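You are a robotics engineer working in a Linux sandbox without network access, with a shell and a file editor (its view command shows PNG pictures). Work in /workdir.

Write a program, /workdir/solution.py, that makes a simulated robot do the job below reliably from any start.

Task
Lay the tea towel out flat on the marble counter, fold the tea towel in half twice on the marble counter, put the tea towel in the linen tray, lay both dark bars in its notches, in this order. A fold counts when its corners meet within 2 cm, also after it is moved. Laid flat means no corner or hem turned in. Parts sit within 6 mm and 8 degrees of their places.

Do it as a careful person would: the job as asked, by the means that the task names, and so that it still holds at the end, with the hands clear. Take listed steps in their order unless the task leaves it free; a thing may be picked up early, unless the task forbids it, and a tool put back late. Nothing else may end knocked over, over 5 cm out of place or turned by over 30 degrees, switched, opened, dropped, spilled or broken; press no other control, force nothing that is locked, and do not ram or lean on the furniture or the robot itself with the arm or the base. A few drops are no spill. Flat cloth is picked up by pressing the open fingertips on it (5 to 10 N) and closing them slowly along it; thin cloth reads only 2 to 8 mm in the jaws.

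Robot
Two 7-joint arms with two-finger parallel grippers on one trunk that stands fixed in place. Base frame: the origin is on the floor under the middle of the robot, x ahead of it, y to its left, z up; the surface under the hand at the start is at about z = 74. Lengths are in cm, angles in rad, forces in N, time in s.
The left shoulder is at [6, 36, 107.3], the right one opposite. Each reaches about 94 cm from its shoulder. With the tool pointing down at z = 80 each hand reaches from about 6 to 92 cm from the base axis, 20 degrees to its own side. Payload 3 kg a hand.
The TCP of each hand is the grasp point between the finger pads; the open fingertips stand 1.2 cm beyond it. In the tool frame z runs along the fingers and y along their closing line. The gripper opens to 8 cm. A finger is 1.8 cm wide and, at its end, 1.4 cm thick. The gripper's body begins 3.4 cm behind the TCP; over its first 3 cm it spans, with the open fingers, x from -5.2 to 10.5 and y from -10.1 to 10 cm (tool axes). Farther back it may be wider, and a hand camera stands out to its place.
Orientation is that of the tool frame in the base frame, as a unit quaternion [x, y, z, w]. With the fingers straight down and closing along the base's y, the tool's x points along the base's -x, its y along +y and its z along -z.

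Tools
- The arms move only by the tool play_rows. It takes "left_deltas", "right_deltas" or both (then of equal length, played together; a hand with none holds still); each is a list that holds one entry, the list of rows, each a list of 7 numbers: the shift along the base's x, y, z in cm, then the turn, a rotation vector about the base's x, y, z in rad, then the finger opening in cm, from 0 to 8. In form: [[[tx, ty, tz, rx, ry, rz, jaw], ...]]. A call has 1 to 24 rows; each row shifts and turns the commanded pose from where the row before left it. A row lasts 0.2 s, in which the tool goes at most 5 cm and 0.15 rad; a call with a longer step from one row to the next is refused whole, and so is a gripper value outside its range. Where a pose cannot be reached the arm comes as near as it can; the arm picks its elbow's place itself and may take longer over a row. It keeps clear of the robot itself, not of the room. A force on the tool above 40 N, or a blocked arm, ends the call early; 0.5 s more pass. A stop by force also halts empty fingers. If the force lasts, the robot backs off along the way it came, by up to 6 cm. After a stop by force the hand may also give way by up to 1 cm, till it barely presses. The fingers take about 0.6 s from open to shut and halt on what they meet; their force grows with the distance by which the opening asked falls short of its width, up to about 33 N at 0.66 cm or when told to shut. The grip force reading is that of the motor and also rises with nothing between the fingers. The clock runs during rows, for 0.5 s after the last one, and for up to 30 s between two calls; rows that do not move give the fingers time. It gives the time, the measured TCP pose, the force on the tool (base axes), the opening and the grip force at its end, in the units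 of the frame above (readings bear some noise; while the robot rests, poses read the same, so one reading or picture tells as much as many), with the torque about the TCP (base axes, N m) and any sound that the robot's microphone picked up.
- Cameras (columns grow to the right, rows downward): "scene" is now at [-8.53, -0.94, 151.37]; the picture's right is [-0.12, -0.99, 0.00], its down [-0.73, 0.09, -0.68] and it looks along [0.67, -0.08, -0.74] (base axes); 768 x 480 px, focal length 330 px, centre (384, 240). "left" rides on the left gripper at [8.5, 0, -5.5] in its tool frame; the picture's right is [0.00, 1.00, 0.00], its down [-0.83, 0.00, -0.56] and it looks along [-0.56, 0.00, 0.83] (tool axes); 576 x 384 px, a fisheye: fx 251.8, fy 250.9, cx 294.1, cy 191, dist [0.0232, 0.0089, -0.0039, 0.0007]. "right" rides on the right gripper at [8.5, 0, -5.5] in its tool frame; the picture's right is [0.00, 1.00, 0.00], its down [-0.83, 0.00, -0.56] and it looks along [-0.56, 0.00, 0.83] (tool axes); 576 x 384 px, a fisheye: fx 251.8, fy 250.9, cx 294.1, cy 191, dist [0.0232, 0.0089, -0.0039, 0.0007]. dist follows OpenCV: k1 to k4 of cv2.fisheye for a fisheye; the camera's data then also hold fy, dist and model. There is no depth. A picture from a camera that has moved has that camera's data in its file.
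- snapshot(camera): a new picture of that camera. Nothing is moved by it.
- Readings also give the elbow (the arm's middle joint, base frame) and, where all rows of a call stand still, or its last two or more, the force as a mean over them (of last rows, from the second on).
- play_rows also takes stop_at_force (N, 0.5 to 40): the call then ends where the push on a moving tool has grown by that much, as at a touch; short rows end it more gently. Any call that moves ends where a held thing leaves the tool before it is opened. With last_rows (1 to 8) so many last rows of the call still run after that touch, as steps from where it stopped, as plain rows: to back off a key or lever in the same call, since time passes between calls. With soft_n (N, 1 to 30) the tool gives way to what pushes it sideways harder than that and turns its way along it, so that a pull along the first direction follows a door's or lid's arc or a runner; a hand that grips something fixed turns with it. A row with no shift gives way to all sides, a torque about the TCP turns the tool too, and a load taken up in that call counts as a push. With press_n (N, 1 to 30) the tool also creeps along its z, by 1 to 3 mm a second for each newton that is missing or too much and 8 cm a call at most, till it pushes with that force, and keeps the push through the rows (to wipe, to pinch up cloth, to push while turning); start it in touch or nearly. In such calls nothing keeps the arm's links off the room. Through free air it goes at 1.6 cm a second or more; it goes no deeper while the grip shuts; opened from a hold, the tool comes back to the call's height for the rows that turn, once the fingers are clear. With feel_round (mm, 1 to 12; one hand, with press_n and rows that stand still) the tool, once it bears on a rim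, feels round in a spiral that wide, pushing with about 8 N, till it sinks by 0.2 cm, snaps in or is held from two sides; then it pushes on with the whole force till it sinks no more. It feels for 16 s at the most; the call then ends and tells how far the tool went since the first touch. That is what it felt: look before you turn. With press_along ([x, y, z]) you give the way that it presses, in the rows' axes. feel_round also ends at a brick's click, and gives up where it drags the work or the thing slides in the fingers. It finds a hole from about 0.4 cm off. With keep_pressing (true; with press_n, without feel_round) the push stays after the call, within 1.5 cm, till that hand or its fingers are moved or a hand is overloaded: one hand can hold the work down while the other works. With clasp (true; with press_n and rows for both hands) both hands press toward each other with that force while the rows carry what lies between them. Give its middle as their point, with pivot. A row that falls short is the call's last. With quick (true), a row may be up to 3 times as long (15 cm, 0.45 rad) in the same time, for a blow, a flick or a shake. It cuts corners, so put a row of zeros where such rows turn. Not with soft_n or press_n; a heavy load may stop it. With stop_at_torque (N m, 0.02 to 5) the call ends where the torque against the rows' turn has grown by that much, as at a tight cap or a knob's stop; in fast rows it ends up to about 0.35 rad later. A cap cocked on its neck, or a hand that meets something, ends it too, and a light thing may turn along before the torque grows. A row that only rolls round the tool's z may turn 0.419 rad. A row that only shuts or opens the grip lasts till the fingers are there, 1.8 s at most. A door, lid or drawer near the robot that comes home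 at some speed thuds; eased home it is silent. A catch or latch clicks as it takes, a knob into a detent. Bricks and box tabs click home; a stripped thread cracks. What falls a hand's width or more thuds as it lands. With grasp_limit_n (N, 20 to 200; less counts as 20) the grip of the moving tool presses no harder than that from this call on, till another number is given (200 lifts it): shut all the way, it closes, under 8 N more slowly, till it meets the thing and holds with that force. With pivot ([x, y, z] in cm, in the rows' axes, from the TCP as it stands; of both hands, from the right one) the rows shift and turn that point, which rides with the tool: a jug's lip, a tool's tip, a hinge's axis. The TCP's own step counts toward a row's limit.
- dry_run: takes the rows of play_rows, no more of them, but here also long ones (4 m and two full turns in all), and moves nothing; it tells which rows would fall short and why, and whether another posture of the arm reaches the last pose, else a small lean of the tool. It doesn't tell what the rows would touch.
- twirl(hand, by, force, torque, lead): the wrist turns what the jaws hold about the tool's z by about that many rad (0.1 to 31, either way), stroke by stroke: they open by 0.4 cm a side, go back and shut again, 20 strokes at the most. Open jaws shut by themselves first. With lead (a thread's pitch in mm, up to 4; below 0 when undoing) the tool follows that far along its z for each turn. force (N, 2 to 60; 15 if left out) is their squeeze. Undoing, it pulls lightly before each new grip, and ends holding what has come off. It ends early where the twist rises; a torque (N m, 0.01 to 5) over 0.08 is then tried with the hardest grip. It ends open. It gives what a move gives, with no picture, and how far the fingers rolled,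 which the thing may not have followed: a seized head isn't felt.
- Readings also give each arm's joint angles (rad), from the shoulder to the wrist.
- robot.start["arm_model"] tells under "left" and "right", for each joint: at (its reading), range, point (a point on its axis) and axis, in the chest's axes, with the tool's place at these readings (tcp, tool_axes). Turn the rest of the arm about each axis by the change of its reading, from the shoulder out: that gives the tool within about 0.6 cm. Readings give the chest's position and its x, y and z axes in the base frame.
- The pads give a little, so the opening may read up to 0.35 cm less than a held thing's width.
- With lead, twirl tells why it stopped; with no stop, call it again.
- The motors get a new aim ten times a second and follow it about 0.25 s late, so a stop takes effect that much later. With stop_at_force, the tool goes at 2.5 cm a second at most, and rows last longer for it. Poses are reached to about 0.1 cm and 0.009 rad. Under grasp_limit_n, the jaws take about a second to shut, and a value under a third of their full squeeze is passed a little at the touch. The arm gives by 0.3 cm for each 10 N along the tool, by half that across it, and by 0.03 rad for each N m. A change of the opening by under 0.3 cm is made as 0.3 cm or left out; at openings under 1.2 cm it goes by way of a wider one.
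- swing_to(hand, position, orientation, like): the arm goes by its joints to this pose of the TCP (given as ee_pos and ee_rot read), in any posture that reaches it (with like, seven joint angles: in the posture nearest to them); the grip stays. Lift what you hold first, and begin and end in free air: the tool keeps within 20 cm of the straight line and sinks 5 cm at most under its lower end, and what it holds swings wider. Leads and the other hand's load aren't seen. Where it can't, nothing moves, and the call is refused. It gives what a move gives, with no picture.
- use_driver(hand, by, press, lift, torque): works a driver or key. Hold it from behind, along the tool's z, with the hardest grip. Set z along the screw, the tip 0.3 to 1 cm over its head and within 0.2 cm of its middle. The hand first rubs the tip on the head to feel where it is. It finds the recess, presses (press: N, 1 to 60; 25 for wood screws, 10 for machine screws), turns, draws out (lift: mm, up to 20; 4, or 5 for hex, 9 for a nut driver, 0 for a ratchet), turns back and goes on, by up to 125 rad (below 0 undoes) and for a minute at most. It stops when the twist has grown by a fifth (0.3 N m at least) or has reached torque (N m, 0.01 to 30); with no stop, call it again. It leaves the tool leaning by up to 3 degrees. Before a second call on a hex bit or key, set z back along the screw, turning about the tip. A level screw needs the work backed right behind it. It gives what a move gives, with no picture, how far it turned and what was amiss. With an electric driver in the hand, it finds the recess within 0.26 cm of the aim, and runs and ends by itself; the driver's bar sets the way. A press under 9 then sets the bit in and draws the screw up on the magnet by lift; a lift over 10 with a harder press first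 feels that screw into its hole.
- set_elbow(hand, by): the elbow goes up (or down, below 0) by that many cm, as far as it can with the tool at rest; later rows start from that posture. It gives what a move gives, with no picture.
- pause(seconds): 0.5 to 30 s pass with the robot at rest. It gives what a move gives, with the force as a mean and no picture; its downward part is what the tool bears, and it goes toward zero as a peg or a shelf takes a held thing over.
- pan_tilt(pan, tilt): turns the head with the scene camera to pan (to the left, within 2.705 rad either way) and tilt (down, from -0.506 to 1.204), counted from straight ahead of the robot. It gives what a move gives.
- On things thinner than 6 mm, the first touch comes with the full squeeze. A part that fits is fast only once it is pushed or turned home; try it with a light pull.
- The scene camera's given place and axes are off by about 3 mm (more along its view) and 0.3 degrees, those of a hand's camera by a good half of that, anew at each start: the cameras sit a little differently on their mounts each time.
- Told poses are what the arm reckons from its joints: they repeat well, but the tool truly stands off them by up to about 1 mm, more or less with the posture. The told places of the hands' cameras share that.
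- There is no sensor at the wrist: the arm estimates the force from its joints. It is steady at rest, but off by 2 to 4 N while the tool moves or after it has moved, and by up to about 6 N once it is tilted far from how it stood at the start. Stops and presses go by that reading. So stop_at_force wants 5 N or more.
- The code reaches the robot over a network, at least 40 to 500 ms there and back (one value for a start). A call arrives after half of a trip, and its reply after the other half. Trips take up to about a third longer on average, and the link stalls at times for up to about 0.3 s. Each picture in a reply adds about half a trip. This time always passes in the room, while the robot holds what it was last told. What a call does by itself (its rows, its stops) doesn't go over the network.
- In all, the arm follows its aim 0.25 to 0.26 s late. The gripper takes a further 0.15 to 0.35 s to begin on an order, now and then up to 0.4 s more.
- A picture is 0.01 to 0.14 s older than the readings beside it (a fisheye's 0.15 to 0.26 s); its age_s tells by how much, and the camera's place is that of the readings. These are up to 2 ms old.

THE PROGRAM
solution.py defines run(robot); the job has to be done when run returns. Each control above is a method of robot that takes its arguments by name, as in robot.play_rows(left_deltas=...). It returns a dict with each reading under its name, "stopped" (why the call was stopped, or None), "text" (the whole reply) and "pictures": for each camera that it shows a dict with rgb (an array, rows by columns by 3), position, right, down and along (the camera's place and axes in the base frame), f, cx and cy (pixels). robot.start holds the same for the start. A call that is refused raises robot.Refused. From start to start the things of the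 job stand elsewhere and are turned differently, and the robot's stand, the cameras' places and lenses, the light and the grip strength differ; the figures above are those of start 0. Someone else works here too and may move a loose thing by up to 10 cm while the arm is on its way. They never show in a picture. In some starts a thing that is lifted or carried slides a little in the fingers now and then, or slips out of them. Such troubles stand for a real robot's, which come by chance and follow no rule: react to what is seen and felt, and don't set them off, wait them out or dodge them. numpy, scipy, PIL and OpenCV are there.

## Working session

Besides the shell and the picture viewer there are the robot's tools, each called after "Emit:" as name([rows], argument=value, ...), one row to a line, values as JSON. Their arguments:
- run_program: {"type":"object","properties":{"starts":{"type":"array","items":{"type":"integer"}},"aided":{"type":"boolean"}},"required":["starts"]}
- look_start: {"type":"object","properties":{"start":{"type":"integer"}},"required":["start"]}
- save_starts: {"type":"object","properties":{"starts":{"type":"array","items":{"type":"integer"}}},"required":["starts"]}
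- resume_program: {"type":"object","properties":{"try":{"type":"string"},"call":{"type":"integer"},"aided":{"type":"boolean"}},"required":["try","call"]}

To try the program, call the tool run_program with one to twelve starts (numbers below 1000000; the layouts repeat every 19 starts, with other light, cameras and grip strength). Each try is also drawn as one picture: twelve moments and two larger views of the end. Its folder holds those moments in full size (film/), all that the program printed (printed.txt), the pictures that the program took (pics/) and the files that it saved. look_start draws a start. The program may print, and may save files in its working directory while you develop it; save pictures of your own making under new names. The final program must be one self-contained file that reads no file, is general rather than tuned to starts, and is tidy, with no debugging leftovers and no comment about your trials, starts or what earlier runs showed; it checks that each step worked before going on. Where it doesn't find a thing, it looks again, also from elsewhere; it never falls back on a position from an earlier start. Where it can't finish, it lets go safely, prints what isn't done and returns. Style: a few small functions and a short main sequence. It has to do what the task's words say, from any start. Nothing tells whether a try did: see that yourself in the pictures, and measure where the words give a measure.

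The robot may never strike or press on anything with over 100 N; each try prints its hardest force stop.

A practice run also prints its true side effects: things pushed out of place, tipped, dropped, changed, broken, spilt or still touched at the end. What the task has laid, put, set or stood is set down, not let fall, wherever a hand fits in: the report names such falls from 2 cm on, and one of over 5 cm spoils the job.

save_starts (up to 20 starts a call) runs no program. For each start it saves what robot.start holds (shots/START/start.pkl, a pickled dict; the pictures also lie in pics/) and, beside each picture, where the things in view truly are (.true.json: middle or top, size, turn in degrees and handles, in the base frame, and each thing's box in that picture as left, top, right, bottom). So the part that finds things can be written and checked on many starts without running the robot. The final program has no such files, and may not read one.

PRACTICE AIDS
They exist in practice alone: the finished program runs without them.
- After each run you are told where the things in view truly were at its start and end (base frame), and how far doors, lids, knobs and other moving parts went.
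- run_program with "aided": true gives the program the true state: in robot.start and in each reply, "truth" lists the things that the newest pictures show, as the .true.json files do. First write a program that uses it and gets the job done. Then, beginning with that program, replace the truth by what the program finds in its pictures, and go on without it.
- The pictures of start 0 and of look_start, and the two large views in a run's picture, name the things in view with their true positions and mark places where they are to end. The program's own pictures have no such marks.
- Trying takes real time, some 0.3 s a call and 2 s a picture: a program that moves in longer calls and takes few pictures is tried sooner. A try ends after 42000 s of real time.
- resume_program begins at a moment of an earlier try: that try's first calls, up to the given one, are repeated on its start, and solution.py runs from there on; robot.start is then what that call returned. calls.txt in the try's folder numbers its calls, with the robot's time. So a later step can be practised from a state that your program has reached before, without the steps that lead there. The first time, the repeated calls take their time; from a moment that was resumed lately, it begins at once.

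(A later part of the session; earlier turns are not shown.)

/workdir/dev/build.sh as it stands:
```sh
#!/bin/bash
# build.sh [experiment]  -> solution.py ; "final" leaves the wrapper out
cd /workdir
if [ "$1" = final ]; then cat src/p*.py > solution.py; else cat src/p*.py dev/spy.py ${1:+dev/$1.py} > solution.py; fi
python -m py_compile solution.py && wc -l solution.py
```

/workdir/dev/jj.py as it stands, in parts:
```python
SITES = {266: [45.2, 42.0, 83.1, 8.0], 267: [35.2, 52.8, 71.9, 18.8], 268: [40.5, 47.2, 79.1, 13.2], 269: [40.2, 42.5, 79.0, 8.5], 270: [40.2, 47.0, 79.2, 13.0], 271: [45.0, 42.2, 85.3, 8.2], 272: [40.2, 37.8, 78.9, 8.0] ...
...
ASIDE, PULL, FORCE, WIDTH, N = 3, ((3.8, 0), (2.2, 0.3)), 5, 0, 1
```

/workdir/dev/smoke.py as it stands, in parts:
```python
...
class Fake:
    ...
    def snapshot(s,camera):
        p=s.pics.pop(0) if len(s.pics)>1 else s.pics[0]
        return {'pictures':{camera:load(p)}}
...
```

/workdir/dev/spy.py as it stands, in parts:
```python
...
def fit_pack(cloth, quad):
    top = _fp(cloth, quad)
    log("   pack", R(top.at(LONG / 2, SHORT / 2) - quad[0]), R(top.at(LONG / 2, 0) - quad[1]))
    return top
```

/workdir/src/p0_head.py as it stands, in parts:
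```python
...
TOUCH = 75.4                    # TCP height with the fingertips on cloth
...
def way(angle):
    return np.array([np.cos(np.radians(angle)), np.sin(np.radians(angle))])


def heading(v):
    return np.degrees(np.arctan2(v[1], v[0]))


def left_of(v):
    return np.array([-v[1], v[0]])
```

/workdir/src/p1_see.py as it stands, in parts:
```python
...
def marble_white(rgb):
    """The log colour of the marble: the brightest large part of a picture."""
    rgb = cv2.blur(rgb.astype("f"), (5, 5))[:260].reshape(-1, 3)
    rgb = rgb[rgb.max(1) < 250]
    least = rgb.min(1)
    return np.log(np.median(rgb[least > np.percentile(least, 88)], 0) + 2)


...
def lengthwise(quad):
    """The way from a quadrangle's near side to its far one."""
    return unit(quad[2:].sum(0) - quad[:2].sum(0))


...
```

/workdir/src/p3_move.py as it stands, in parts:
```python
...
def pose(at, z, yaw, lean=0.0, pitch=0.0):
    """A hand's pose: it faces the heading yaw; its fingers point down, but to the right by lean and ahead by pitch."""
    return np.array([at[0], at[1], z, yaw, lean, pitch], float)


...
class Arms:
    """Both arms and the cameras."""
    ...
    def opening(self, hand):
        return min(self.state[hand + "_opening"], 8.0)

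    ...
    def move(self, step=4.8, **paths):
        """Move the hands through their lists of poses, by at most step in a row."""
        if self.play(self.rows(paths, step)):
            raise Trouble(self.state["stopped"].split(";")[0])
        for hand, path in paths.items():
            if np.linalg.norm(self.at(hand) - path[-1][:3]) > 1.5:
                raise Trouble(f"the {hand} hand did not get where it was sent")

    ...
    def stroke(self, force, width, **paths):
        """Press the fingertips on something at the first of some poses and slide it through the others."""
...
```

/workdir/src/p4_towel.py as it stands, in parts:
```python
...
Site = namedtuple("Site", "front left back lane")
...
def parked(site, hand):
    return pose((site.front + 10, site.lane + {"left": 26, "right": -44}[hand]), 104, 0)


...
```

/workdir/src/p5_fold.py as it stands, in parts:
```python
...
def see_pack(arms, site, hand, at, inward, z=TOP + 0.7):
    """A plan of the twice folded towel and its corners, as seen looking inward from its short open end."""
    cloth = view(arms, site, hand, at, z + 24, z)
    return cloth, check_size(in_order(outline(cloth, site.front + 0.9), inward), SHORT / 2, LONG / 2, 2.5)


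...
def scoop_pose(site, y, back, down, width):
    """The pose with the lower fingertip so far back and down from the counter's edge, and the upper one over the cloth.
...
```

```bash
cd /workdir; cat src/p1_see.py
```

```text
# ---------------------------------------------------------------- seeing

def project(pic, points):
    """Pixel columns and rows of base-frame points."""
    d = points - np.asarray(pic["position"])
    x, y, z = d @ pic["right"], d @ pic["down"], d @ pic["along"]
    r = np.maximum(np.hypot(x, y), 1e-9)
    t = np.arctan2(r, z)
    if "dist" in pic:
        t = t * (1 + sum(k * t ** (2 * i + 2) for i, k in enumerate(pic["dist"])))
    else:
        t = np.tan(np.minimum(t, 1.5))
    return pic["cx"] + pic["f"] * t * x / r, pic["cy"] + pic.get("fy", pic["f"]) * t * y / r


def marble_white(rgb):
    """The log colour of the marble: the brightest large part of a picture."""
    rgb = cv2.blur(rgb.astype("f"), (5, 5))[:260].reshape(-1, 3)
    rgb = rgb[rgb.max(1) < 250]
    least = rgb.min(1)
    return np.log(np.median(rgb[least > np.percentile(least, 88)], 0) + 2)


def balanced(pic, white):
    """The picture with its log colours against the marble's."""
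    return {**pic, "log": (np.log(cv2.GaussianBlur(pic["rgb"].astype("f"), (0, 0), 0.6) + 2) - white).astype("f")}


def colours(pic, points):
    """Brightness, redness and yellowness at a grid of points, and which of them are in view."""
    u, v = project(pic, points)
    r, g, b = np.moveaxis(cv2.remap(pic["log"], u.astype("f"), v.astype("f"), cv2.INTER_LINEAR), -1, 0)
    rows, cols = pic["log"].shape[:2]
    seen = (u > 1) & (u < cols - 2) & (v > 1) & (v < rows - 2)
    if "dist" in pic:
        seen &= (np.hypot(u - pic["cx"], v - pic["cy"]) < 280) & (v < 325)
    return g, r - g, g - b, seen


class Plan:
    """A picture laid out on a level plane, with rows along x and columns along y."""

    def __init__(self, pic, low, high, z=TOP + 0.1, res=5):
        self.low, self.res = np.array(low, float), res
        self.x, self.y = np.meshgrid(*[np.arange(a, b, 1 / res) for a, b in zip(low, high)], indexing="ij")
        points = np.stack([self.x, self.y, np.full_like(self.x, z)], -1)
        self.light, self.red, self.yellow, self.seen = colours(pic, points)

    def at(self, image, points):
        return ndimage.map_coordinates(image, ((points - self.low) * self.res).T, order=1, mode="nearest")

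    def points(self, mask):
        return np.stack([self.x[mask], self.y[mask]], -1)

    def grown(self, mask, width):
        n = int(width * self.res) | 1
        return cv2.dilate(mask.astype("u1"), cv2.getStructuringElement(cv2.MORPH_ELLIPSE, (n, n))) > 0

    def opened(self, mask, width):
        return self.grown(~self.grown(~mask, width), width)

    def closed(self, mask, width):
        return ~self.opened(~mask, width)


def largest(mask):
    labels, count = ndimage.label(mask)
    return labels == 1 + np.argmax(np.bincount(labels.ravel(), minlength=2)[1:]) if count else mask


class Cloth(Plan):
    """A plan of the towel: tone runs from 0 (no cloth) to 1 (red check), mask is its outline."""

    def __init__(self, pic, counter, z=TOP + 0.1):
        super().__init__(pic, (counter.front - 10, counter.left - 110), (counter.front + 50, counter.left + 6), z)
        beside = (self.x < counter.front + 0.3) | (self.y > counter.left - 0.3)
        checks = self.opened((self.red > 0.55) & (self.yellow < 0.25) & self.seen & ~beside, 0.5)
        near = self.grown(largest(self.grown(checks, 5)), 4.5)
        tint = self.red + 0.8 * self.yellow
        marble = (self.seen & ~near & ~beside & (np.abs(tint) < 0.15) & (self.light > -1.2)).astype("f")
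        spread = lambda image: cv2.GaussianBlur(image, (0, 0), 4 * self.res)
        tint = tint - spread(tint * marble) / (spread(marble) + 1e-4)
        self.tone = (np.log1p(np.clip(tint, 0, 1) / 0.1) / np.log1p(10)).astype("f")
        dull = self.light + self.red < np.where(beside, -0.5, -1.0)
        other = ((self.yellow > np.where(beside, 0.14, 0.2)) | dull) & (self.red < 0.7)
        self.tone[~self.seen | ~near | self.opened(other, 0.3)] = 0
        body = self.opened((self.tone > 0.36) & (self.red > self.yellow) & ~beside, 0.5)
        self.mask = ndimage.binary_fill_holes(largest(self.opened(self.closed(body, 2.4), 1.0)))


def check_pattern(p, q, reds, firsts=(1.32, 1.615)):
    """The tone at p along the long hem and q along the short hem from a corner.

    reds tells for both hems whether the first stripe across them is a red one.
    """
    a, b = [0.5 + (0.5 - red) * np.tanh(2.7 * np.sin(np.pi * (np.maximum(s, 0.5) - first) / STRIPE))
            for s, red, first in zip((p, q), reds, firsts)]
    inside = (1 + np.tanh(p / 0.2)) * (1 + np.tanh(q / 0.2)) / 4
    return inside * np.minimum(0.22 + 0.3 * (a + b) + 0.4 * a * b, 1)


def corner_weight(p, q):
    """How much each spot round a corner counts: most of all the bare marble next to it."""
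    edge = np.minimum(p, q)
    weight = (edge > -2) * (np.maximum(p, q) < 5.2) * np.exp(-(p * p + q * q) / 25) * np.where(edge < -0.3, 2, 1)
    return weight / weight.sum()


Corner = namedtuple("Corner", "at long short misfit")


def fit_corner(cloth, at, long, short, reds):
    """Refine a corner's place and the directions of its hems against the check pattern."""
    p, q = np.mgrid[-1.9:5.2:0.25, -1.9:5.2:0.25].reshape(2, -1)
    model, weight = check_pattern(p, q, reds), corner_weight(p, q)
    spots = lambda s: s[:2] + np.outer(p, s[2:4]) + np.outer(q, s[4:])

    def residual(s):
        error = cloth.at(cloth.tone, spots(s)) - model
        stretch = [np.hypot(*s[2:4]) - 1, np.hypot(*s[4:]) - 1, 0.15 * s[2:4] @ s[4:]]
        return np.r_[np.sqrt(weight) * (error - np.clip(weight @ error, -0.1, 0.1)), 0.3 * np.array(stretch)]

    s = least_squares(residual, np.r_[at, long, short], x_scale=[1, 1, .2, .2, .2, .2], max_nfev=25).x
    unseen = weight @ (1 - cloth.at(cloth.seen.astype("f"), spots(s)))
    return Corner(s[:2], unit(s[2:4]), unit(s[4:]), np.linalg.norm(residual(s)) + 0.3 * unseen)


def find_corners(cloth, limit):
    """The towel's corners that lie open on the marble, the clearest first."""
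    offsets = np.moveaxis(np.mgrid[-7:7.01:2 / cloth.res, -7:7.01:2 / cloth.res], 0, -1)
    small = cv2.GaussianBlur(cloth.tone, (0, 0), 1)[::2, ::2]
    blur = lambda image, kernel: cv2.filter2D(image, -1, kernel.astype("f"), borderType=cv2.BORDER_CONSTANT)
    hems = [np.array([way(a), way(a + span)]) for a in range(0, 360, 10) for span in (78, 98)]
    fits = []
    for reds in product((0, 1), repeat=2):
        errors = []
        for hem in hems:
            p, q = np.moveaxis(offsets @ np.linalg.inv(hem), -1, 0)
            model, weight = check_pattern(p, q, reds, (1.47, 1.47)), corner_weight(p, q)
            errors.append(blur(small ** 2, weight) - 2 * blur(small, weight * model) + (weight * model ** 2).sum())
        error, best = np.min(errors, 0), np.argmin(errors, 0)
        dips = np.argwhere((error == ndimage.minimum_filter(error, 5)) & (error < 0.035))
        for dip in sorted(dips, key=lambda d: error[tuple(d)])[:4]:
            at, (u, v) = cloth.low + dip * 2 / cloth.res, hems[best[tuple(dip)]]
            fits += [fit_corner(cloth, at, u, v, reds), fit_corner(cloth, at, v, u, reds[::-1])]
    corners = []
    for fit in sorted(fits, key=lambda c: c.misfit):
        if fit.misfit < limit and all(np.linalg.norm(fit.at - c.at) > 4 for c in corners):
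            corners.append(fit)
    return corners


def lies_on_top(cloth, corner):
    """Whether the checks run on unbroken along a corner's long hem, as they do where no other layer covers it."""
    def follow(reds):
        shape, misfits = np.r_[corner.at, corner.long, corner.short, np.zeros(4)], []
        for reach in range(6, 19, 3):
            p, q = np.mgrid[0.3:reach:0.3, 0.3:5:0.3].reshape(2, -1)
            model, basis = check_pattern(p, q, reds), np.c_[p ** 0, p, q, p * p / 100, p * q / 100]

            def residual(s):
                error = cloth.at(cloth.tone, basis @ s.reshape(5, 2)) - model
                stretch = np.array([np.hypot(*s[2:4]), np.hypot(*s[4:6])]) - 1
                return np.r_[(error - error.mean()) / np.sqrt(p.size), 0.3 * stretch, 0.02 * s[6:]]

            shape = least_squares(residual, shape, x_scale=[1, 1, .1, .1, .2, .2, 1, 1, 1, 1], max_nfev=15).x
            misfits.append(np.linalg.norm(residual(shape)))
        return misfits

    return min(map(follow, product((0, 1), repeat=2)))[-1] < 0.115


def tip_of(cloth, outward):
    """The point of the towel that stands out farthest in a direction, and the area of its last 5 cm."""
    points = cloth.points(cloth.opened(cloth.mask, 2))
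    depth = (points @ outward).max() - points @ outward
    band = points[np.abs(depth - 2) < 1]
    aside = np.abs((band - points[depth.argmin()]) @ left_of(outward))
    return band[aside < aside.min() + 6].mean(0) + 2 * outward, (depth < 5).sum() / cloth.res ** 2


def outline(cloth, beyond=0.0):
    """The towel's corners, from straight lines along its four sides where they lie past x = beyond."""
    body = cloth.closed(cloth.mask, 6)
    rim = cloth.points(body & cloth.grown(~body, 0.6))
    box, lines = cv2.boxPoints(cv2.minAreaRect(rim.astype("f"))), []
    for a, b in zip(box, np.roll(box, -1, 0)):
        along, across = ((rim - (a + b) / 2) @ v for v in (unit(b - a), left_of(unit(b - a))))
        side = rim[(np.abs(along) < np.linalg.norm(b - a) / 2 - 2) & (np.abs(across) < 3.5) & (rim[:, 0] > beyond)]
        if len(side) < 10:
            raise Trouble("the towel is out of shape")
        u, v, x, y = cv2.fitLine(side.astype("f"), cv2.DIST_L1, 0, 0.01, 0.001).ravel()
        lines.append([-v, u, v * x - u * y])
    meets = np.cross(lines, np.roll(lines, 1, 0)).astype(float)
    return meets[:, :2] / meets[:, 2:]


def in_order(quad, ahead):
    """A quadrangle's near left, near right, far right and far left corner, as seen looking along ahead."""
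    ways = np.array([way(heading(ahead) + turn) for turn in (135, -135, -45, 45)])
    return quad[np.argmax(ways @ np.array([unit(corner - quad.mean(0)) for corner in quad]).T, 1)]


def sides(quad):
    return np.linalg.norm(quad - np.roll(quad, -1, 0), axis=1)


def check_size(quad, length, width, slack):
    if (np.abs(sides(quad) - [length, width] * 2).reshape(2, 2) > slack).any():
        raise Trouble("the towel is out of shape")
    return quad


Sheet = namedtuple("Sheet", "at misfit flaw")


def whole_pattern(p, q, reds):
    """The tone at p along the towel's length and q along its width from its middle."""
    a, b = [0.5 + (0.5 - red) * np.tanh(2.7 * np.sin(np.pi * s / STRIPE)) for s, red in zip((p, q), reds)]
    inside = (1 + np.tanh((LONG / 2 - np.abs(p)) / 0.2)) * (1 + np.tanh((SHORT / 2 - np.abs(q)) / 0.2)) / 4
    return inside * np.minimum(0.22 + 0.3 * (a + b) + 0.4 * a * b, 1)


def fit_checks(cloth, guess, p, q, front=0.0, back=np.inf):
    """Bend a grid of the towel's check pattern on to the cloth that lies between two values of x.

    The guess holds the place of the towel's middle and the ways of p and q.
    The result gives the places of the pattern's points, and the mean and the worst misfit.
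    """
    terms = lambda p, q: np.polynomial.legendre.legvander2d(np.divide(p, LONG / 2), np.divide(q, SHORT / 2), (6, 5))
    basis, orders = terms(p, q).reshape(p.size, -1), np.add.outer(range(7), range(6)).ravel()

    def refine(shape, model, order, blur):
        tone = cv2.GaussianBlur(cloth.tone, (0, 0), blur * cloth.res)
        slopes, stiffness = np.gradient(tone, 1 / cloth.res), np.tile(np.where(orders > order, 1e6, 1 + orders ** 2 / 4), 2)
        for _ in range(12):
            spots = basis @ shape
            on_top = spots[:, 0] > front
            error = (ndimage.gaussian_filter(model, blur / 0.4).ravel() - cloth.at(tone, spots)) * on_top
            slope = np.hstack([basis * (cloth.at(s, spots) * on_top)[:, None] for s in slopes])
            shape = shape + np.linalg.solve(slope.T @ slope + np.diag(stiffness), slope.T @ error).reshape(2, -1).T
        return error.std(), shape, model, (error * (spots[:, 0] < back)).reshape(p.shape)

    start = np.linalg.lstsq(basis, np.c_[np.ones(p.size), p.ravel(), q.ravel()] @ guess, rcond=None)[0]
    fit = min((refine(start, whole_pattern(p, q, reds), 2, 0.5) for reds in product((0, 1), repeat=2)), key=lambda f: f[0])
    for order, blur in ((4, 0.5), (11, 0.2)):
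        fit = refine(fit[1], fit[2], order, blur)
    misfit, shape, _, error = fit
    return Sheet(lambda p, q: (terms(p, q) @ shape).squeeze(), misfit, np.sqrt(ndimage.gaussian_filter(error ** 2, 1.5).max()))


def fit_sheet(cloth, site):
    """The pattern of the spread towel, with p to the left and q to the back; a far hem with no room may be uneven."""
    near_left, near_right, far_right, far_left = check_size(in_order(outline(cloth), way(0)), LONG, SHORT, 7)
    back, room = unit(far_left + far_right - near_left - near_right), site.back - site.front - SHORT + 1.5
    guess = [(far_left + far_right - SHORT * back) / 2, (far_left - far_right) / LONG, back]
    return fit_checks(cloth, guess, *np.mgrid[-23.2:23.3:0.4, -18.2:18.3:0.4], site.front + 0.6, site.back + 2 * room)


def lengthwise(quad):
    """The way from a quadrangle's near side to its far one."""
    return unit(quad[2:].sum(0) - quad[:2].sum(0))


def fit_pack(cloth, quad):
    """The pattern of the twice folded towel's top layer, with p and q toward its near left corner."""
    ways = np.array([-lengthwise(quad), left_of(lengthwise(quad))])
    return fit_checks(cloth, [quad.mean(0) - (LONG / 4, SHORT / 4) @ ways, *ways], *np.mgrid[2:21.7:0.4, 2:16.5:0.4])


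def sheet_corners(sheet, inset=0.0):
    """The near left, near right, far right and far left corner, or the points so far inside of both hems."""
    return sheet.at(np.array([1, -1, -1, 1]) * (LONG / 2 - inset), np.array([-1, -1, 1, 1]) * (SHORT / 2 - inset))


def skew(sheet):
    """How far the far hem lies to the left of the near one."""
    near_left, near_right, far_right, far_left = sheet_corners(sheet)
    excess = np.linalg.norm(near_right - far_left) - np.linalg.norm(near_left - far_right)
    return excess * np.hypot(LONG, SHORT) / LONG / 2


def unevenness(sheet):
    """The worst sign of a crease, a turned-in corner or a turned-in hem: below 1 on a towel that lies flat."""
    quad = sheet_corners(sheet)
    tips = 6 * np.sqrt(2) - np.linalg.norm(quad - sheet_corners(sheet, 6), axis=1)
    return max(sheet.flaw / 0.26, tips.max() / 0.85, np.max([LONG, SHORT] * 2 - sides(quad)) / 1.0)
```

```bash
cd /workdir; cat dev/rawv.py; for s in 294 301; do echo $s; grep -n snapshot runs/078_start$s/calls.txt | head -32 | cut -d: -f2 | awk '{printf "%s@%s ", $1,$2}'; echo; ls runs/078_start$s/pics | grep png | head -36 | tr '\n' ' '; echo; done; grep -h "take_corners>grip" runs/07[0-5]_*/log.txt | awk '{print $6}' | sort | uniq -c | head -30
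```

```text
import sys;sys.path.insert(0,'/workdir/dev')
from tools import *
# rawv.py cols scale spec... : raw pictures
k=float(sys.argv[2]); ims=[]
for spec in sys.argv[3:]:
    c=load(picpath(spec)); im=c['rgb'][...,::-1].copy(); T=true_corners(spec)
    if T is not None:
        for i,p in enumerate(proj(c,T)): cv2.circle(im,tuple(int(v) for v in p),2,[(255,0,0),(0,160,0),(0,0,0),(255,0,255)][i],-1)
    if 'dist' not in c and T is not None:
        u,v=proj(c,T.mean(0)+(8,8,0)).astype(int); im=cv2.resize(im[max(v-96,0):v+96,max(u-144,0):u+144],None,fx=2,fy=2,interpolation=cv2.INTER_CUBIC)
    im=cv2.resize(im,None,fx=k,fy=k,interpolation=cv2.INTER_AREA); cv2.putText(im,spec,(4,14),0,.5,(0,200,0),2); ims.append(im)
cv2.imwrite('/workdir/v/a.png',grid(ims,int(sys.argv[1])))
294
1@0.1 4@3.4 5@3.5 8@6.9 9@7.0 12@11.1 20@28.6 29@51.2 42@82.4 44@87.0 59@124.1 67@139.7 75@154.4 83@168.1 91@182.5 108@225.6 114@239.3 121@250.9 128@260.3 130@261.4 142@283.5 145@292.2 154@315.8 159@329.3 172@358.4 177@368.3 180@373.6 189@401.3 202@427.9 207@436.9 211@441.2 221@466.2 
000_left.png 000_right.png 000_scene.png 001_scene.png 004_left.png 005_right.png 009_left.png 010_right.png 014_left.png 024_left.png 037_right.png 054_right.png 057_right.png 077_left.png 087_left.png 097_left.png 106_left.png 116_left.png 136_left.png 143_left.png 151_left.png 158_left.png 161_right.png 174_left.png 178_left.png 188_right.png 194_right.png 208_right.png 214_left.png 217_left.png 227_right.png 241_right.png 247_left.png 251_left.png 262_right.png 279_left.png 
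301
1@0.1 4@3.3 5@3.4 8@6.8 9@6.9 12@11.6 15@17.6 24@47.0 37@78.7 39@83.5 54@119.5 62@135.1 79@187.1 86@198.8 93@209.4 95@210.6 107@233.3 110@241.2 113@248.6 123@277.5 132@293.4 135@301.4 137@308.2 140@313.0 150@342.4 155@354.5 171@389.5 179@403.8 188@428.1 201@456.7 203@461.2 218@494.1 
000_left.png 000_right.png 000_scene.png 001_scene.png 004_left.png 005_right.png 009_left.png 010_right.png 014_left.png 018_left.png 031_right.png 049_right.png 051_right.png 072_left.png 082_left.png 104_left.png 112_left.png 120_left.png 122_right.png 136_left.png 139_left.png 143_left.png 155_right.png 165_left.png 168_left.png 171_left.png 174_left.png 185_right.png 191_right.png 209_left.png 217_left.png 227_right.png 242_right.png 244_right.png 260_left.png 270_left.png 
      1 o0.42
      2 o0.43
      1 o0.44
      2 o0.45
      1 o0.46
      1 o0.47
      1 o0.61
```

```bash
cd /workdir; python3 - <<'E'
import cv2,numpy as np
L=[('294','136_left'),('294','158_left'),('294','174_left'),('301','104_left'),('301','120_left'),('301','136_left')]
ims=[]
for s,n in L:
    im=cv2.imread(f'runs/078_start{s}/pics/{n}.png'); cv2.putText(im,s+' '+n,(4,14),0,.5,(0,200,0),2); ims.append(im)
cv2.imwrite('v/a.png',np.vstack([np.hstack(ims[:3]),np.hstack(ims[3:])]))
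E
for d in runs/06[5-9]_* runs/07[0-5]_*; do a=$(grep -h "take_corners>grip" $d/log.txt 2>/dev/null | head -1 | grep -o " o[0-9.]*"); [ -n "$a" ] && echo -n "$(basename $d | sed s/_start/./)$a  "; done; echo; grep -l "take_corners>grip" runs/*/log.txt | wc -l;  grep -h "take_corners>grip" runs/*/log.txt | grep -o " o[0-9.]*" | sort | uniq -c | tr '\n' ' '
```

```text
067.242 o0.44  067.243 o0.46  067.244 o0.45  067.245 o0.43  067.246 o0.43  067.247 o0.43  067.248 o0.43  067.250 o0.44  067.251 o0.43  067.252 o0.49  067.253 o0.5  068.255 o0.43  068.257 o0.43  068.258 o0.46  068.259 o0.44  068.261 o0.43  068.263 o0.46  068.265 o0.43  075.266 o0.46  075.267 o0.45  075.268 o0.43  075.271 o0.42  075.272 o0.45  075.273 o0.61  075.275 o0.47  075.276 o0.43  075.277 o0.44  
51
      1  o0.32       1  o0.39       2  o0.41       2  o0.42      14  o0.43       4  o0.44       5  o0.45       7  o0.46       1  o0.47       1  o0.48       1  o0.49       2  o0.5       1  o0.51       1  o0.52       3  o0.53       2  o0.54       1  o0.56       2  o0.59       1  o0.61       1  o4.02 
```

View /workdir/v/a.png

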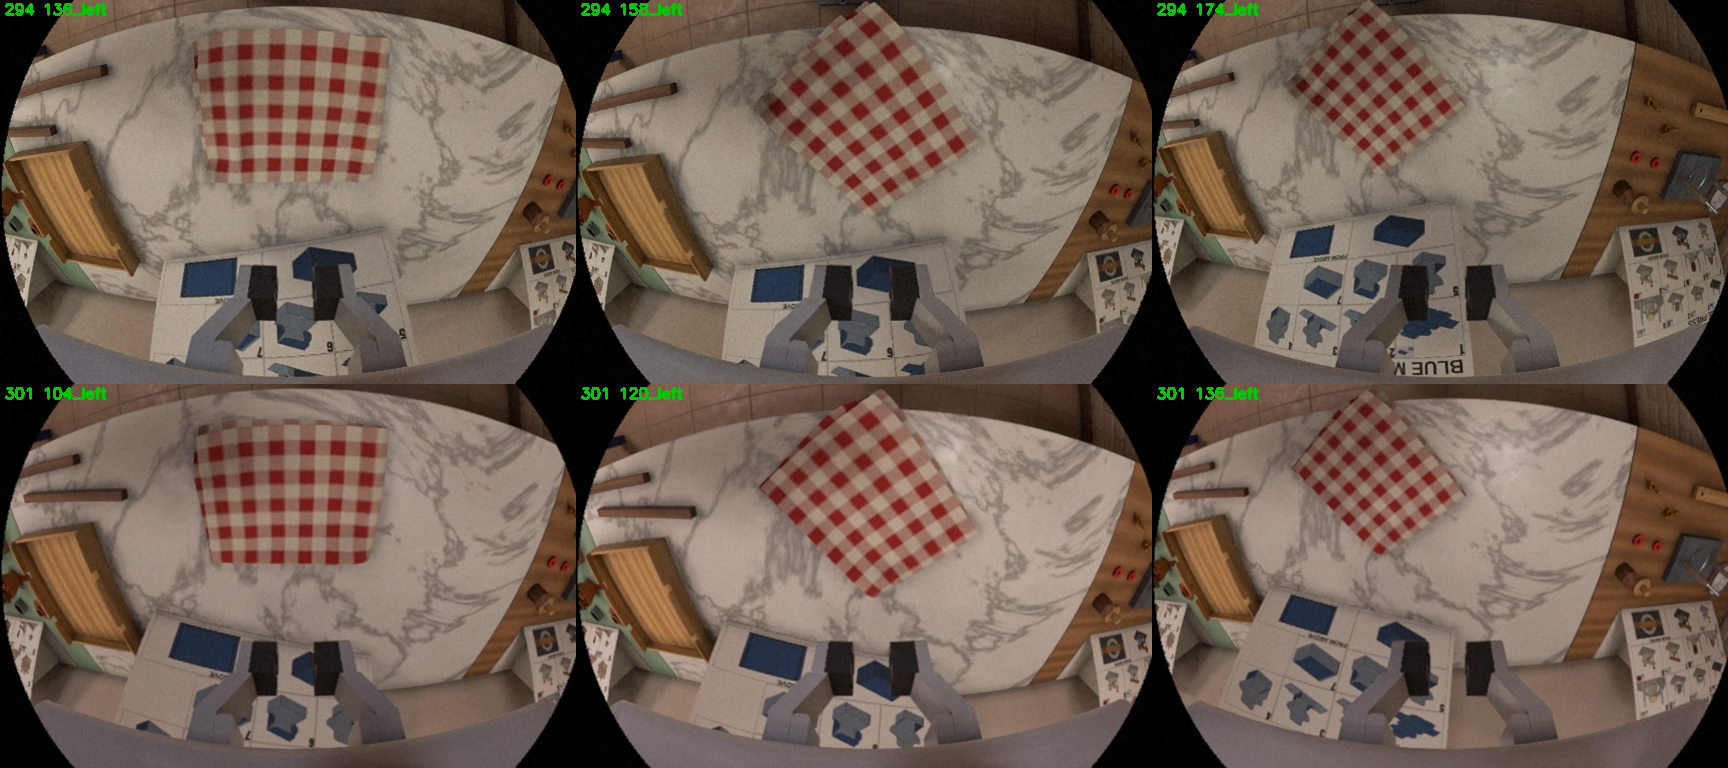

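```bash
cd /workdir; cat dev/tv.sh; cat dev/sites.py | head -20; cat dev/f1q.py; grep -n "fold_once" -A1 runs/075_start271/log.txt | cut -c1-170 | head -40; ls dev
```

```text
#!/bin/sh
# tv.sh trial "python settings"
cat dev/sites.py dev/$1.py > dev/jj.py; echo "$2" >> dev/jj.py; dev/build.sh jj
SITES = {266: [45.2, 42.0, 83.1, 8.0], 267: [35.2, 52.8, 71.9, 18.8], 268: [40.5, 47.2, 79.1, 13.2], 269: [40.2, 42.5, 79.0, 8.5], 270: [40.2, 47.0, 79.2, 13.0], 271: [45.0, 42.2, 85.3, 8.2], 272: [40.2, 37.8, 78.9, 8.0], 273: [30.2, 37.2, 70.9, 8.0], 274: [40.5, 46.2, 76.9, 12.2], 275: [35.2, 52.0, 65.5, 18.0], 276: [45.2, 52.2, 83.7, 18.2], 277: [40.2, 36.2, 85.2, 8.0], 278: [40.2, 52.2, 78.7, 18.2], 279: [50.2, 52.2, 91.5, 18.2], 280: [45.5, 57.2, 80.9, 21.0], 281: [50.2, 58.0, 89.2, 21.0], 282: [45.5, 47.0, 81.5, 13.0], 283: [40.2, 46.8, 75.2, 12.8], 284: [45.2, 47.8, 89.0, 13.8], 288: [40.2, 42.0, 79.2, 8.0], 289: [40.2, 46.5, 79.3, 12.5], 290: [45.2, 41.5, 86.1, 8.0], 291: [40.2, 37.5, 79.1, 8.0], 293: [40.0, 46.8, 75.8, 12.8], 242: [45.2, 57.0, 81.2, 21.0], 243: [50.5, 57.0, 89.3, 21.0], 244: [45.5, 47.0, 81.0, 13.0], 245: [40.2, 46.5, 75.2, 12.5], 246: [45.2, 47.5, 88.9, 13.5], 247: [45.2, 41.2, 83.7, 8.0], 248: [35.5, 52.0, 71.2, 18.0], 249: [40.2, 46.2, 79.5, 12.2], 250: [40.6, 41.5, 79.8, 8.0], 251: [40.2, 46.8, 79.7, 12.8], 252: [45.8, 42.2, 85.9, 8.2], 253: [40.5, 35.5, 79.7, 8.0]}
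import sys,re,glob,numpy as np
rows=[]
for run in sys.argv[1:]:
  for d in sorted(glob.glob(f'runs/{int(run):03d}_start*')):
    T=None; who=last=''
    try: L=open(d+'/log.txt').read().split('\n')
    except: continue
    for l in L:
        if l[:1].isdigit():
            last,who=who,l.split()[2]
            if 'fold_once' in who and 'fold_once' not in last: S=T; st={}
            if 'fold_once>pinch>press' in last: st['press']=T
            if 'fold_once>pinch>grip' in last: st['grip']=T
            if 'fold_once>rest' in last: st['hang']=T
            if 'fold_once>pinch>grip' in who: st['o']=re.findall(r' o([\d.]+)',l); st['xy']=re.findall(r'[LR]\[([^]]*)\]',l)
            if 'fold_again' in who and 'fold_again' not in last and 'hang' in st and len(st['o'])==2:
                A,B=S[:,0].argsort()[:2],S[:,0].argsort()[2:]
                nl,nr=A[np.argsort(-S[A,1])]; fl,fr=B[np.argsort(-S[B,1])]
                for k,(n,f) in enumerate(((nl,fl),(nr,fr))):
                    x=float(st['xy'][k].split(',')[0]); G=st['grip']
                    rows.append((d[5:].replace('_start','.')+'LR'[k],float(st['o'][k]),x-(S[n,0]+S[f,0])/2,G[n,0]-S[n,0],S[f,0]-G[f,0],st['hang'][f,2]-st['hang'][n,2],T[f,0]-T[n,0],T[f,1]-T[n,1]))
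        if l.startswith('      T'): T=np.array(eval(l.split()[1]))
a=np.array([r[1:] for r in rows]); print(len(a),'o,pinch off,near in,far in,hang dz,dx,dy'); print(a.mean(0).round(2),a.std(0).round(2))
for lo,hi in ((0,.3),(.3,.45),(.45,1)):
    m=(a[:,0]>lo)&(a[:,0]<=hi); print(lo,m.sum(),a[m].mean(0).round(2),a[m].std(0).round(2))
for r in sorted(rows,key=lambda r:-abs(r[6]))[:14]: print(r[0],np.round(r[1:],1))
104:63 [139] fold_once>move L[64.4,27.6,92.0] F[0,0,0] o4.81 R[63.1,-12.8,92.0] F[0,-1,0] o4.81 Jl[0.2,0.3,-0.0,2.1,0.0,0.8,-1.4] Jr[-0.1,0.4,0.5,1.9,-0.3,0.8,-1.0]
105:64 [141] fold_once>pinch>touch_down>move L[64.2,27.8,80.5] F[1,0,-1] o4.81 R[62.9,-12.8,80.6] F[0,-1,-2] o4.81 Jl[0.2,0.5,-0.0,2.1,0.0,0.5,-1.4] Jr[-0.0,0.6,0.4,1.9,-
106:65 [143] fold_once>pinch>touch_down>feel L[64.3,27.7,76.2] F[0,1,-1] o4.81 R[63.0,-12.8,76.2] F[1,-1,-1] o4.81 Jl[0.2,0.6,-0.0,2.0,0.0,0.5,-1.4] Jr[0.0,0.7,0.4,1.9,-0
107:66 [146] fold_once>pinch>press L[64.5,27.7,75.4] F[-2,1,11] o1.34 R[63.2,-12.6,75.4] F[-1,-2,10] o1.36 Jl[0.2,0.7,-0.0,2.0,0.0,0.4,-1.4] Jr[0.0,0.8,0.3,1.9,-0.4,0.6,-
108-      T [[49.2,30.3,75.0],[48.2,-14.6,74.5],[79.9,-15.2,74.3],[80.4,30.3,74.6]] 0.92 75.7
109:67 [152] fold_once>pinch>grip>shift L[64.5,27.7,75.4] F[1,0,10] o0.5 R[63.2,-12.6,75.4] F[-2,-2,10] o0.53 Jl[0.2,0.7,-0.0,2.0,0.0,0.4,-1.4] Jr[0.0,0.8,0.3,1.9,-0.4,0.
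110-      T [[49.4,30.3,74.9],[48.6,-14.6,74.4],[80.0,-15.1,74.3],[80.3,30.3,74.6]] 0.91 75.8
111:68 [156] fold_once>move L[40.7,28.5,93.5] F[0,0,-1] o0.21 R[40.8,-12.1,93.4] F[0,-1,0] o0.23 Jl[0.2,-0.3,0.0,2.8,0.0,0.7,-1.4] Jr[-0.0,-0.2,0.6,2.6,0.2,0.7,-1.1]
112-      T [[39.7,30.3,76.0],[40.8,-14.3,77.8],[41.7,-13.9,74.5],[41.2,31.4,76.4]] 0.1 93.7
113:69 [158] fold_once>rest
114-      T [[41.3,30.3,75.9],[41.2,-14.3,77.8],[42.4,-13.9,74.5],[42.8,31.4,76.5]] 0.11 93.7
115:70 [161] fold_once>move L[65.4,28.5,77.6] F[0,0,-2] o0.21 R[65.4,-11.9,77.6] F[0,0,-2] o0.23 Jl[0.1,0.8,0.0,1.6,0.0,1.2,-1.5] Jr[0.0,1.0,0.4,1.4,-0.2,1.3,-1.1]
116-      T [[49.5,30.4,75.3],[50.8,-14.4,74.7],[47.7,-13.8,74.1],[49.4,31.6,74.1]] 0.5 78.0
base.py
build.sh
c1.py
c2.py
c3.py
chir.py
cq.py
crop.py
droop.py
dry.py
e1.py
e10.py
e2.py
e3.py
e4.py
e5.py
e6.py
e7.py
e8.py
e9.py
ed.py
endv.py
f1.py
f1q.py
f2.py
f2q.py
f3.py
f4.py
f5.py
f6.py
f7.py
f8.py
f9.py
f9q.py
fq.py
g1.py
h1.py
h2.py
h3.py
h4.py
hang.py
i1.py
i2.py
i3.py
j.py
jj.py
jq.py
jsite.py
jv.sh
jview.py
k1.py
last.py
layq.py
lays.py
ll.sh
m1q.py
mateq.py
packv.py
pics.py
pinches.py
pq.py
pstat.py
qq.py
rawv.py
sheet.py
sites.py
smoke.py
smoke2.py
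smoke3.py
spy.py
stops.py
story.py
stripv.py
t1.py
t2.py
t3.py
t4.py
t_bar.py
t_card.py
t_corner.py
t_edge.py
t_front.py
t_left.py
t_lies.py
t_lies2.py
t_pack.py
t_sheet.py
t_sheet2.py
t_sheet3.py
t_shift.py
t_top.py
t_tray.py
tails.py
tips.py
tools.py
trayv.py
tri.py
tt.py
tuckq.py
tv.py
tv.sh
var.sh
x1.py
x10.py
x11.py
x12.py
x13.py
x14.py
x2.py
x3.py
x4.py
x5.py
x6.py
x7.py
x8.py
x9.py
z1.py
zc.py
```

```bash
cd /workdir; python3 dev/f1q.py 55 56 57 58 59 60 61 62 63 64 65 66 67 68 69 70 71 72 73 74 75 2>&1 | head -24; echo; python3 dev/f2q.py 67 68 75 | tail -34; for f in dev/[cehi]*.py; do l=$(grep -n "pinch(" $f | head -2 | cut -c1-110 | tr '\n' '|'); [ -n "$l" ] && echo "$f $l"; done | head -20
```

```text
148 o,pinch off,near in,far in,hang dz,dx,dy
[ 0.36 -0.03  2.08  1.82 -0.17 -0.   -0.17] [0.14 0.39 0.27 0.16 0.6  0.57 0.44]
0 77 [ 0.23  0.03  2.09  1.84 -0.18  0.02 -0.17] [0.03 0.46 0.32 0.17 0.68 0.65 0.46]
0.3 25 [ 0.4  -0.05  2.08  1.8  -0.05  0.06 -0.18] [0.04 0.27 0.2  0.15 0.32 0.29 0.4 ]
0.45 46 [ 0.54 -0.13  2.07  1.79 -0.21 -0.07 -0.17] [0.06 0.3  0.19 0.15 0.55 0.53 0.42]
075.271R [ 0.5 -0.7  2.1  1.3 -3.3 -3.1  0.6]
063.199L [ 0.2 -1.8  1.8  1.8 -3.5 -3.  -0.5]
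063.199R [ 0.2 -1.9  1.8  2.3 -2.6 -2.9 -0.5]
068.260L [ 0.2 -0.7  2.6  2.  -2.5 -2.3 -0.7]
067.253R [0.3 1.2 2.2 1.6 1.3 1.4 0.5]
068.257L [ 0.2  0.8  2.2  1.6  1.   1.3 -1.3]
075.269R [0.2 0.4 1.9 2.1 1.  1.1 1.3]
075.274R [0.5 0.6 2.2 1.7 0.9 0.8 0.1]
065.220R [ 0.6 -0.7  1.9  1.9 -0.7 -0.7 -0.9]
065.221L [ 0.4  0.   2.3  1.9 -0.1  0.6 -0.3]
064.207L [ 0.2  0.5  2.3  1.7 -0.1  0.5  0.2]
075.267R [ 0.6 -0.4  1.9  1.9 -0.7 -0.5 -1. ]
075.268R [ 0.6 -0.6  1.8  1.8 -0.3 -0.5 -1. ]
075.274L [ 0.2  0.   2.2  1.5 -0.9 -0.5  1.3]

067.242 sk+0.8 Ldy+0.3 Rdy+0.2 | split-0.7,-1.0 mid+0.4,+0.5 z1.3,1.9 1.4/1.9 w17.2 [0.4, -0.3] | 2.0/2.6
067.243 sk+0.5 Ldy-0.1 Rdy-0.2 | split+0.3,-1.1 mid-0.1,+0.0 z0.8,1.2 1.1/1.3 w17.5 [-0.0, 0.3] | 1.1/1.2
067.244 sk+0.9 Ldy-0.1 Rdy+0.0 | split-0.3,-0.7 mid+0.1,+0.2 z1.1,1.3 0.8/1.0 w17.5 [0.2, 0.1]
067.245 sk+0.1 Ldy-0.1 Rdy-0.5 | split-0.2,-0.8 mid-0.3,+0.4 z1.2,1.5 1.0/1.7 w17.6 [0.1, 0.4] | 1.3/1.7
067.246 sk+0.7 Ldy-0.1 Rdy+0.0 | split-0.2,-0.8 mid+0.0,+0.2 z1.1,1.2 0.8/1.3 w17.9 [0.4, -0.1] | 1.3/1.7
067.247 sk+0.2 Ldy-0.3 Rdy-0.2 | split+0.5,-1.5 mid+0.2,-0.5 z0.8,1.3 1.6/1.7 w18.1 [0.3, 0.7] | 1.6/1.8
067.248 sk+0.5 Ldy+0.1 Rdy-0.3 | split-0.2,-0.7 mid-0.2,-0.2 z0.7,1.7 0.7/1.6 w17.2 [0.1, -0.4] | 1.1/2.1
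067.250 sk+0.6 Ldy-0.1 Rdy-0.3 | split+0.7,-1.6 mid+0.2,+0.5 z1.2,1.4 1.7/1.9 w17.7 [-0.0, 0.9] | 2.0/2.2
067.251 sk+0.6 Ldy-0.1 Rdy-0.2 | split+0.3,-1.1 mid+0.1,+0.1 z1.2,1.4 1.1/1.5 w17.9 [0.0, 0.5] | 1.4/1.8
067.252 sk+0.5 Ldy-0.4 Rdy-0.3 | split+1.0,-1.8 mid+0.8,-1.1 z0.9,1.4 2.5/2.6 w18.4 [0.7, 1.1] | 2.1/2.2
067.253 sk+0.2 Ldy+0.1 Rdy+0.5 | split+0.1,+0.2 mid-1.0,+1.0 z1.8,2.2 1.8/2.6 w17.1 [0.1, 0.9] | 1.7/2.4
068.255 sk+1.0 Ldy-0.2 Rdy-0.2 | split+0.6,-1.3 mid+0.2,-0.2 z0.9,1.1 1.4/1.4 w17.9 [0.2, 0.6]
068.257 sk+0.7 Ldy-1.3 Rdy-0.5 | split-0.3,-1.0 mid-0.4,-0.4 z0.4,0.7 1.1/1.1 w17.7 [0.0, -0.5] | 5.3/6.1
068.258 sk+1.1 Ldy+0.2 Rdy-0.5 | split+0.9,-1.1 mid+0.7,-0.4 z0.8,1.6 1.5/1.6 w18.1 [-0.0, 0.6] | 2.0/2.2
068.259 sk+1.1 Ldy+0.0 Rdy+0.0 | split-0.2,-0.8 mid+0.1,+0.1 z1.2,1.4 0.8/1.4 w17.2 [0.1, -0.1] | 6.7/6.9
068.260 sk+0.8 Ldy-0.7 Rdy-1.0 | split+3.0,-2.7 mid+1.4,-1.4 z0.1,0.9 4.3/4.3 w17.5 [-0.1, 2.4]
068.261 sk+1.0 Ldy+0.0 Rdy-0.1 | split+0.2,-1.0 mid-0.1,-0.1 z0.3,1.4 1.0/1.5 w17.7 [0.0, -0.0] | 6.1/6.1
068.263 sk+1.1 Ldy+0.0 Rdy-0.1 | split-0.3,-0.5 mid-0.1,+0.3 z1.3,1.6 0.6/1.6 w17.4 [0.1, -0.1]
068.265 sk+1.0 Ldy-0.1 Rdy+0.0 | split-0.2,-0.9 mid+0.1,+0.6 z1.1,1.2 1.1/1.5 w17.6 [0.5, 0.9]
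075.266 sk+0.3 Ldy+0.1 Rdy-0.1 | split+0.2,-0.9 mid+0.1,-1.1 z0.1,1.4 1.6/1.7 w17.8 [0.2, -0.2] | 1.2/1.5
075.267 sk+0.7 Ldy-0.2 Rdy-1.0 | split+0.2,-0.9 mid-0.5,-0.2 z1.1,1.9 1.0/1.9 w17.7 [0.0, -0.4] | 0.9/1.7
075.268 sk+0.6 Ldy-0.1 Rdy-1.0 | split-0.1,-0.7 mid-0.5,-0.8 z0.3,1.6 1.5/1.6 w17.2 [-0.1, -0.3] | 1.0/1.4
075.271 sk+0.9 Ldy+1.2 Rdy+0.6 | split+0.7,-0.4 mid+0.2,-0.3 z0.1,1.4 3.0/3.0 w18.5 [1.2, -0.4] | 3.5/3.5
075.272 sk+0.4 Ldy-0.2 Rdy-0.4 | split+0.6,-1.0 mid+0.7,-1.2 z0.3,1.2 2.1/2.1 w17.9 [0.5, -0.2] | 1.9/2.0
075.273 sk+0.5 Ldy+0.3 Rdy-0.6 | split+0.1,-0.6 mid-0.4,-0.4 z0.2,1.2 0.8/1.2 w17.7 [-0.1, -0.4] | 1.5/2.4
075.275 sk+1.0 Ldy-0.3 Rdy-0.5 | split+0.8,-1.7 mid-0.1,+0.2 z0.1,1.7 1.9/2.5 w18.1 [-0.1, 1.1] | 1.9/2.5
075.276 sk+0.3 Ldy-0.2 Rdy-0.4 | split-0.1,-0.9 mid-0.6,-0.5 z1.0,1.4 1.2/1.5 w17.5 [-0.1, -0.0] | 0.8/1.1
075.277 sk+0.4 Ldy-0.1 Rdy-0.3 | split+0.9,-1.7 mid+0.2,-0.2 z0.8,1.3 1.9/2.0 w17.8 [-0.1, 1.3] | 1.9/1.9
dev/e2.py 13:    b.pinch(["left"], 4.0); b.note("pinch"); print(time.time()-t0)|
dev/e3.py 9:    g = corner_pinch(b, "left", C[0], u)|17:    g = corner_pinch(b, "right", C[2], unit(C[0] - C[2]))|
dev/e4.py 12:    g = corner_pinch(b, "left", C[0], u, mode=key)|19:    g = corner_pinch(b, "right", C[2], unit(C[0] - C[2]), mode=key)|
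dev/e6.py 2:def near_pinch(b, C):|5:    hem_pinch(b, {"left": (a + 1.6 * e + 0.2 * n, tool(heading(e))), "right": (c - 1.6 * e + 0.2 * n, tool(h|
dev/e7.py 9:    hem_pinch(b, {"right": ([51.8, -9.3, 0], tool(0))}, w=5, z=75.6)|
dev/h2.py 13:    arms.pinch(4.8, **edges)|
```

```bash
cd /workdir; cat > dev/t5.py <<'E'
SITES.update({294: [35.4, 51.8, 65.5, 17.8], 301: [45.4, 46.8, 81.0, 12.8]})
def tighten(arms, quad):
    inward = lengthwise(quad)
    aside = -ASIDE * left_of(inward)
    hold = pose(quad[3] + aside - 2.5 * inward, TOUCH, heading(-inward), 0, 12)
    pull = [pose(quad[0] + aside + on * inward, TOUCH, heading(inward), 0, 12) for on in PULL]
    arms.stroke(FORCE, WIDTH, left=[hold] * (len(pull) + 2), right=pull[:1] * 2 + pull)
def trial(robot):
    arms = Arms(robot); site = Site(*SITES[START])
    if START in (294, 301):
        log("opening", arms.opening("right"), arms.at("right"), robot.start["text"][-900:])
        arms.jaw["right"] = 0
        robot.snapshot(camera="right")
        y = arms.at("right")[1]
        at = lambda x, z, lean: pose((site.front + x, y), z, 90, lean)
        lean = scoop_pose(site, y, 1.0, 4.4, 8)[4]
        arms.move(step=2.5, right=[at(0, 81, lean - 10), at(5, 93, 20), at(14, 104, 0)])
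        robot.snapshot(camera="scene")
        return
    arms.white["left"] = marble_white(robot.snapshot(camera="left")["pictures"]["left"]["rgb"])
    for k in range(N + 1):
        cloth, quad = see_pack(arms, site, "left", (site.front + 12, site.lane - 11), way(90))
        fit_pack(cloth, quad)
        if k < N:
            tighten(arms, quad)
            arms.move(right=[parked(site, "right")])
E
dev/tv.sh t5 "ASIDE, PULL, FORCE, WIDTH, N = 4, (3.5, 1.5), 8, 3, 1"
```

```text
1391 solution.py
```

Emit:
resume_program(try="075_start277", call=79, aided=true)

```text
start 277: the program ran to its end; ended at 205 s after 11 calls; force stops 0; side effects: none; picture: runs/079_start277/film.png
truly, at the start (base frame, cm): tea towel middle [64.5, 23.9, 76.0], its own corners [[48.5, 22.6, 74.1], [63.2, 17.3, 74.1], [74.0, 31.6, 74.1], [65.2, 24.5, 80.3]], 22% lying open; marble counter top [70.0, -14.0, 74.0], turned 90.0 degrees; linen tray top [68.5, -52.0, 74.8], turned -90.0 degrees; dark bar middle [44.5, -38.0, 74.8], turned 82.0 degrees; dark bar middle [49.6, -50.7, 74.8], turned -90.0 degrees; linen tray middle [68.5, -52.0, 76.3], turned -90.0 degrees; mailer leaflet middle [93.7, -24.3, 88.7], turned -90.0 degrees
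truly, at the end (base frame, cm): tea towel middle [52.7, -4.2, 74.4], its own corners [[44.8, -15.7, 74.4], [44.3, -14.5, 74.3], [44.2, -14.6, 74.1], [43.9, -14.1, 75.1]], 25% lying open; marble counter top [70.0, -14.0, 74.0], turned 90.0 degrees; linen tray top [68.5, -52.0, 74.8], turned -90.0 degrees; dark bar middle [44.5, -38.0, 74.8], turned 82.0 degrees; dark bar middle [49.6, -50.7, 74.8], turned -90.0 degrees; linen tray middle [68.5, -52.0, 76.3], turned -90.0 degrees
truly, parts that move: blue mailer left front ear turns from 90 (shut) to 0 (open) degrees: -0 at the start, -0 to -0 on the way, -0 at the end; blue mailer front wall turns from 90 (shut) to 0 (open) degrees: 0 at the start, 0 to 0 on the way, 0 at the end; blue mailer right front ear turns from 90 (shut) to 0 (open) degrees: -0 at the start, -0 to -0 on the way, -0 at the end; blue mailer right outer wall turns from 90 (shut) to 0 (open) degrees: -0 at the start, -0 to -0 on the way, -0 at the end; blue mailer right inner wall turns from 90 (shut) to 0 (open) degrees: -0 at the start, -0 to -0 on the way, -0 at the end
```

Emit:
resume_program(try="078_start301", call=99, aided=true)

```text
start 301: the program ran to its end; ended at 225 s after 3 calls; force stops 0; side effects: tea towel is still touched; picture: runs/080_start301/film.png
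truly, at the start (base frame, cm): tea towel middle [75.2, 31.8, 76.0], its own corners [[59.0, 34.9, 74.1], [70.8, 25.8, 74.1], [86.5, 35.0, 74.1], [82.3, 37.4, 74.1]], 23% lying open; marble counter top [75.0, -4.0, 74.0], turned 90.0 degrees; linen tray top [73.5, -42.0, 74.8], turned -90.0 degrees; dark bar middle [48.3, -41.6, 74.8], turned -94.0 degrees; dark bar middle [54.2, -33.8, 74.8], turned -98.0 degrees; mailer leaflet middle [89.1, -5.5, 88.7], turned -107.0 degrees; linen tray middle [73.5, -42.0, 76.3], turned -90.0 degrees
truly, at the end (base frame, cm): tea towel middle [59.2, 4.0, 90.9], its own corners [[59.3, 4.0, 104.4], [59.2, 2.1, 103.8], [59.2, 4.7, 105.2], [59.4, 3.9, 104.6]], 9% lying open; marble counter top [75.0, -4.0, 74.0], turned 90.0 degrees; linen tray top [73.5, -42.0, 74.8], turned -90.0 degrees; dark bar middle [48.3, -41.6, 74.8], turned -94.0 degrees; dark bar middle [54.2, -33.8, 74.8], turned -98.0 degrees; wing nut middle [55.0, 52.5, 75.2], turned -120.0 degrees; thick washer middle [66.5, 53.5, 74.4], turned -90.0 degrees; mailer leaflet middle [89.1, -5.5, 88.7], turned -107.0 degrees; wing nut middle [59.5, 59.5, 75.2], turned -70.0 degrees; pusher block middle [74.0, 52.5, 75.8], turned -90.0 degrees; thick washer middle [67.5, 60.0, 74.4], turned -90.0 degrees; follower disc middle [78.0, 60.0, 75.8], turned -90.0 degrees
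truly, parts that move: blue mailer left inner wall turns from 90 (shut) to 0 (open) degrees: -0 at the start, -0 to -0 on the way, -0 at the end; blue mailer left front ear turns from 90 (shut) to 0 (open) degrees: -0 at the start, -0 to -0 on the way, -0 at the end; blue mailer left outer wall turns from 90 (shut) to 0 (open) degrees: -0 at the start, -0 to -0 on the way, -0 at the end; blue mailer front wall turns from 90 (shut) to 0 (open) degrees: -0 at the start, -0 to -0 on the way, -0 at the end; blue mailer right front ear turns from 90 (shut) to 0 (open) degrees: -0 at the start, -0 to -0 on the way, -0 at the end; blue mailer right outer wall turns from 90 (shut) to 0 (open) degrees: -0 at the start, -0 to -0 on the way, -0 at the end; blue mailer right inner wall turns from 90 (shut) to 0 (open) degrees: -0 at the start, -0 to -0 on the way, -0 at the end; blue mailer left wall top turns from 90 (shut) to 0 (open) degrees: -0 at the start, -0 to -0 on the way, -0 at the end
```

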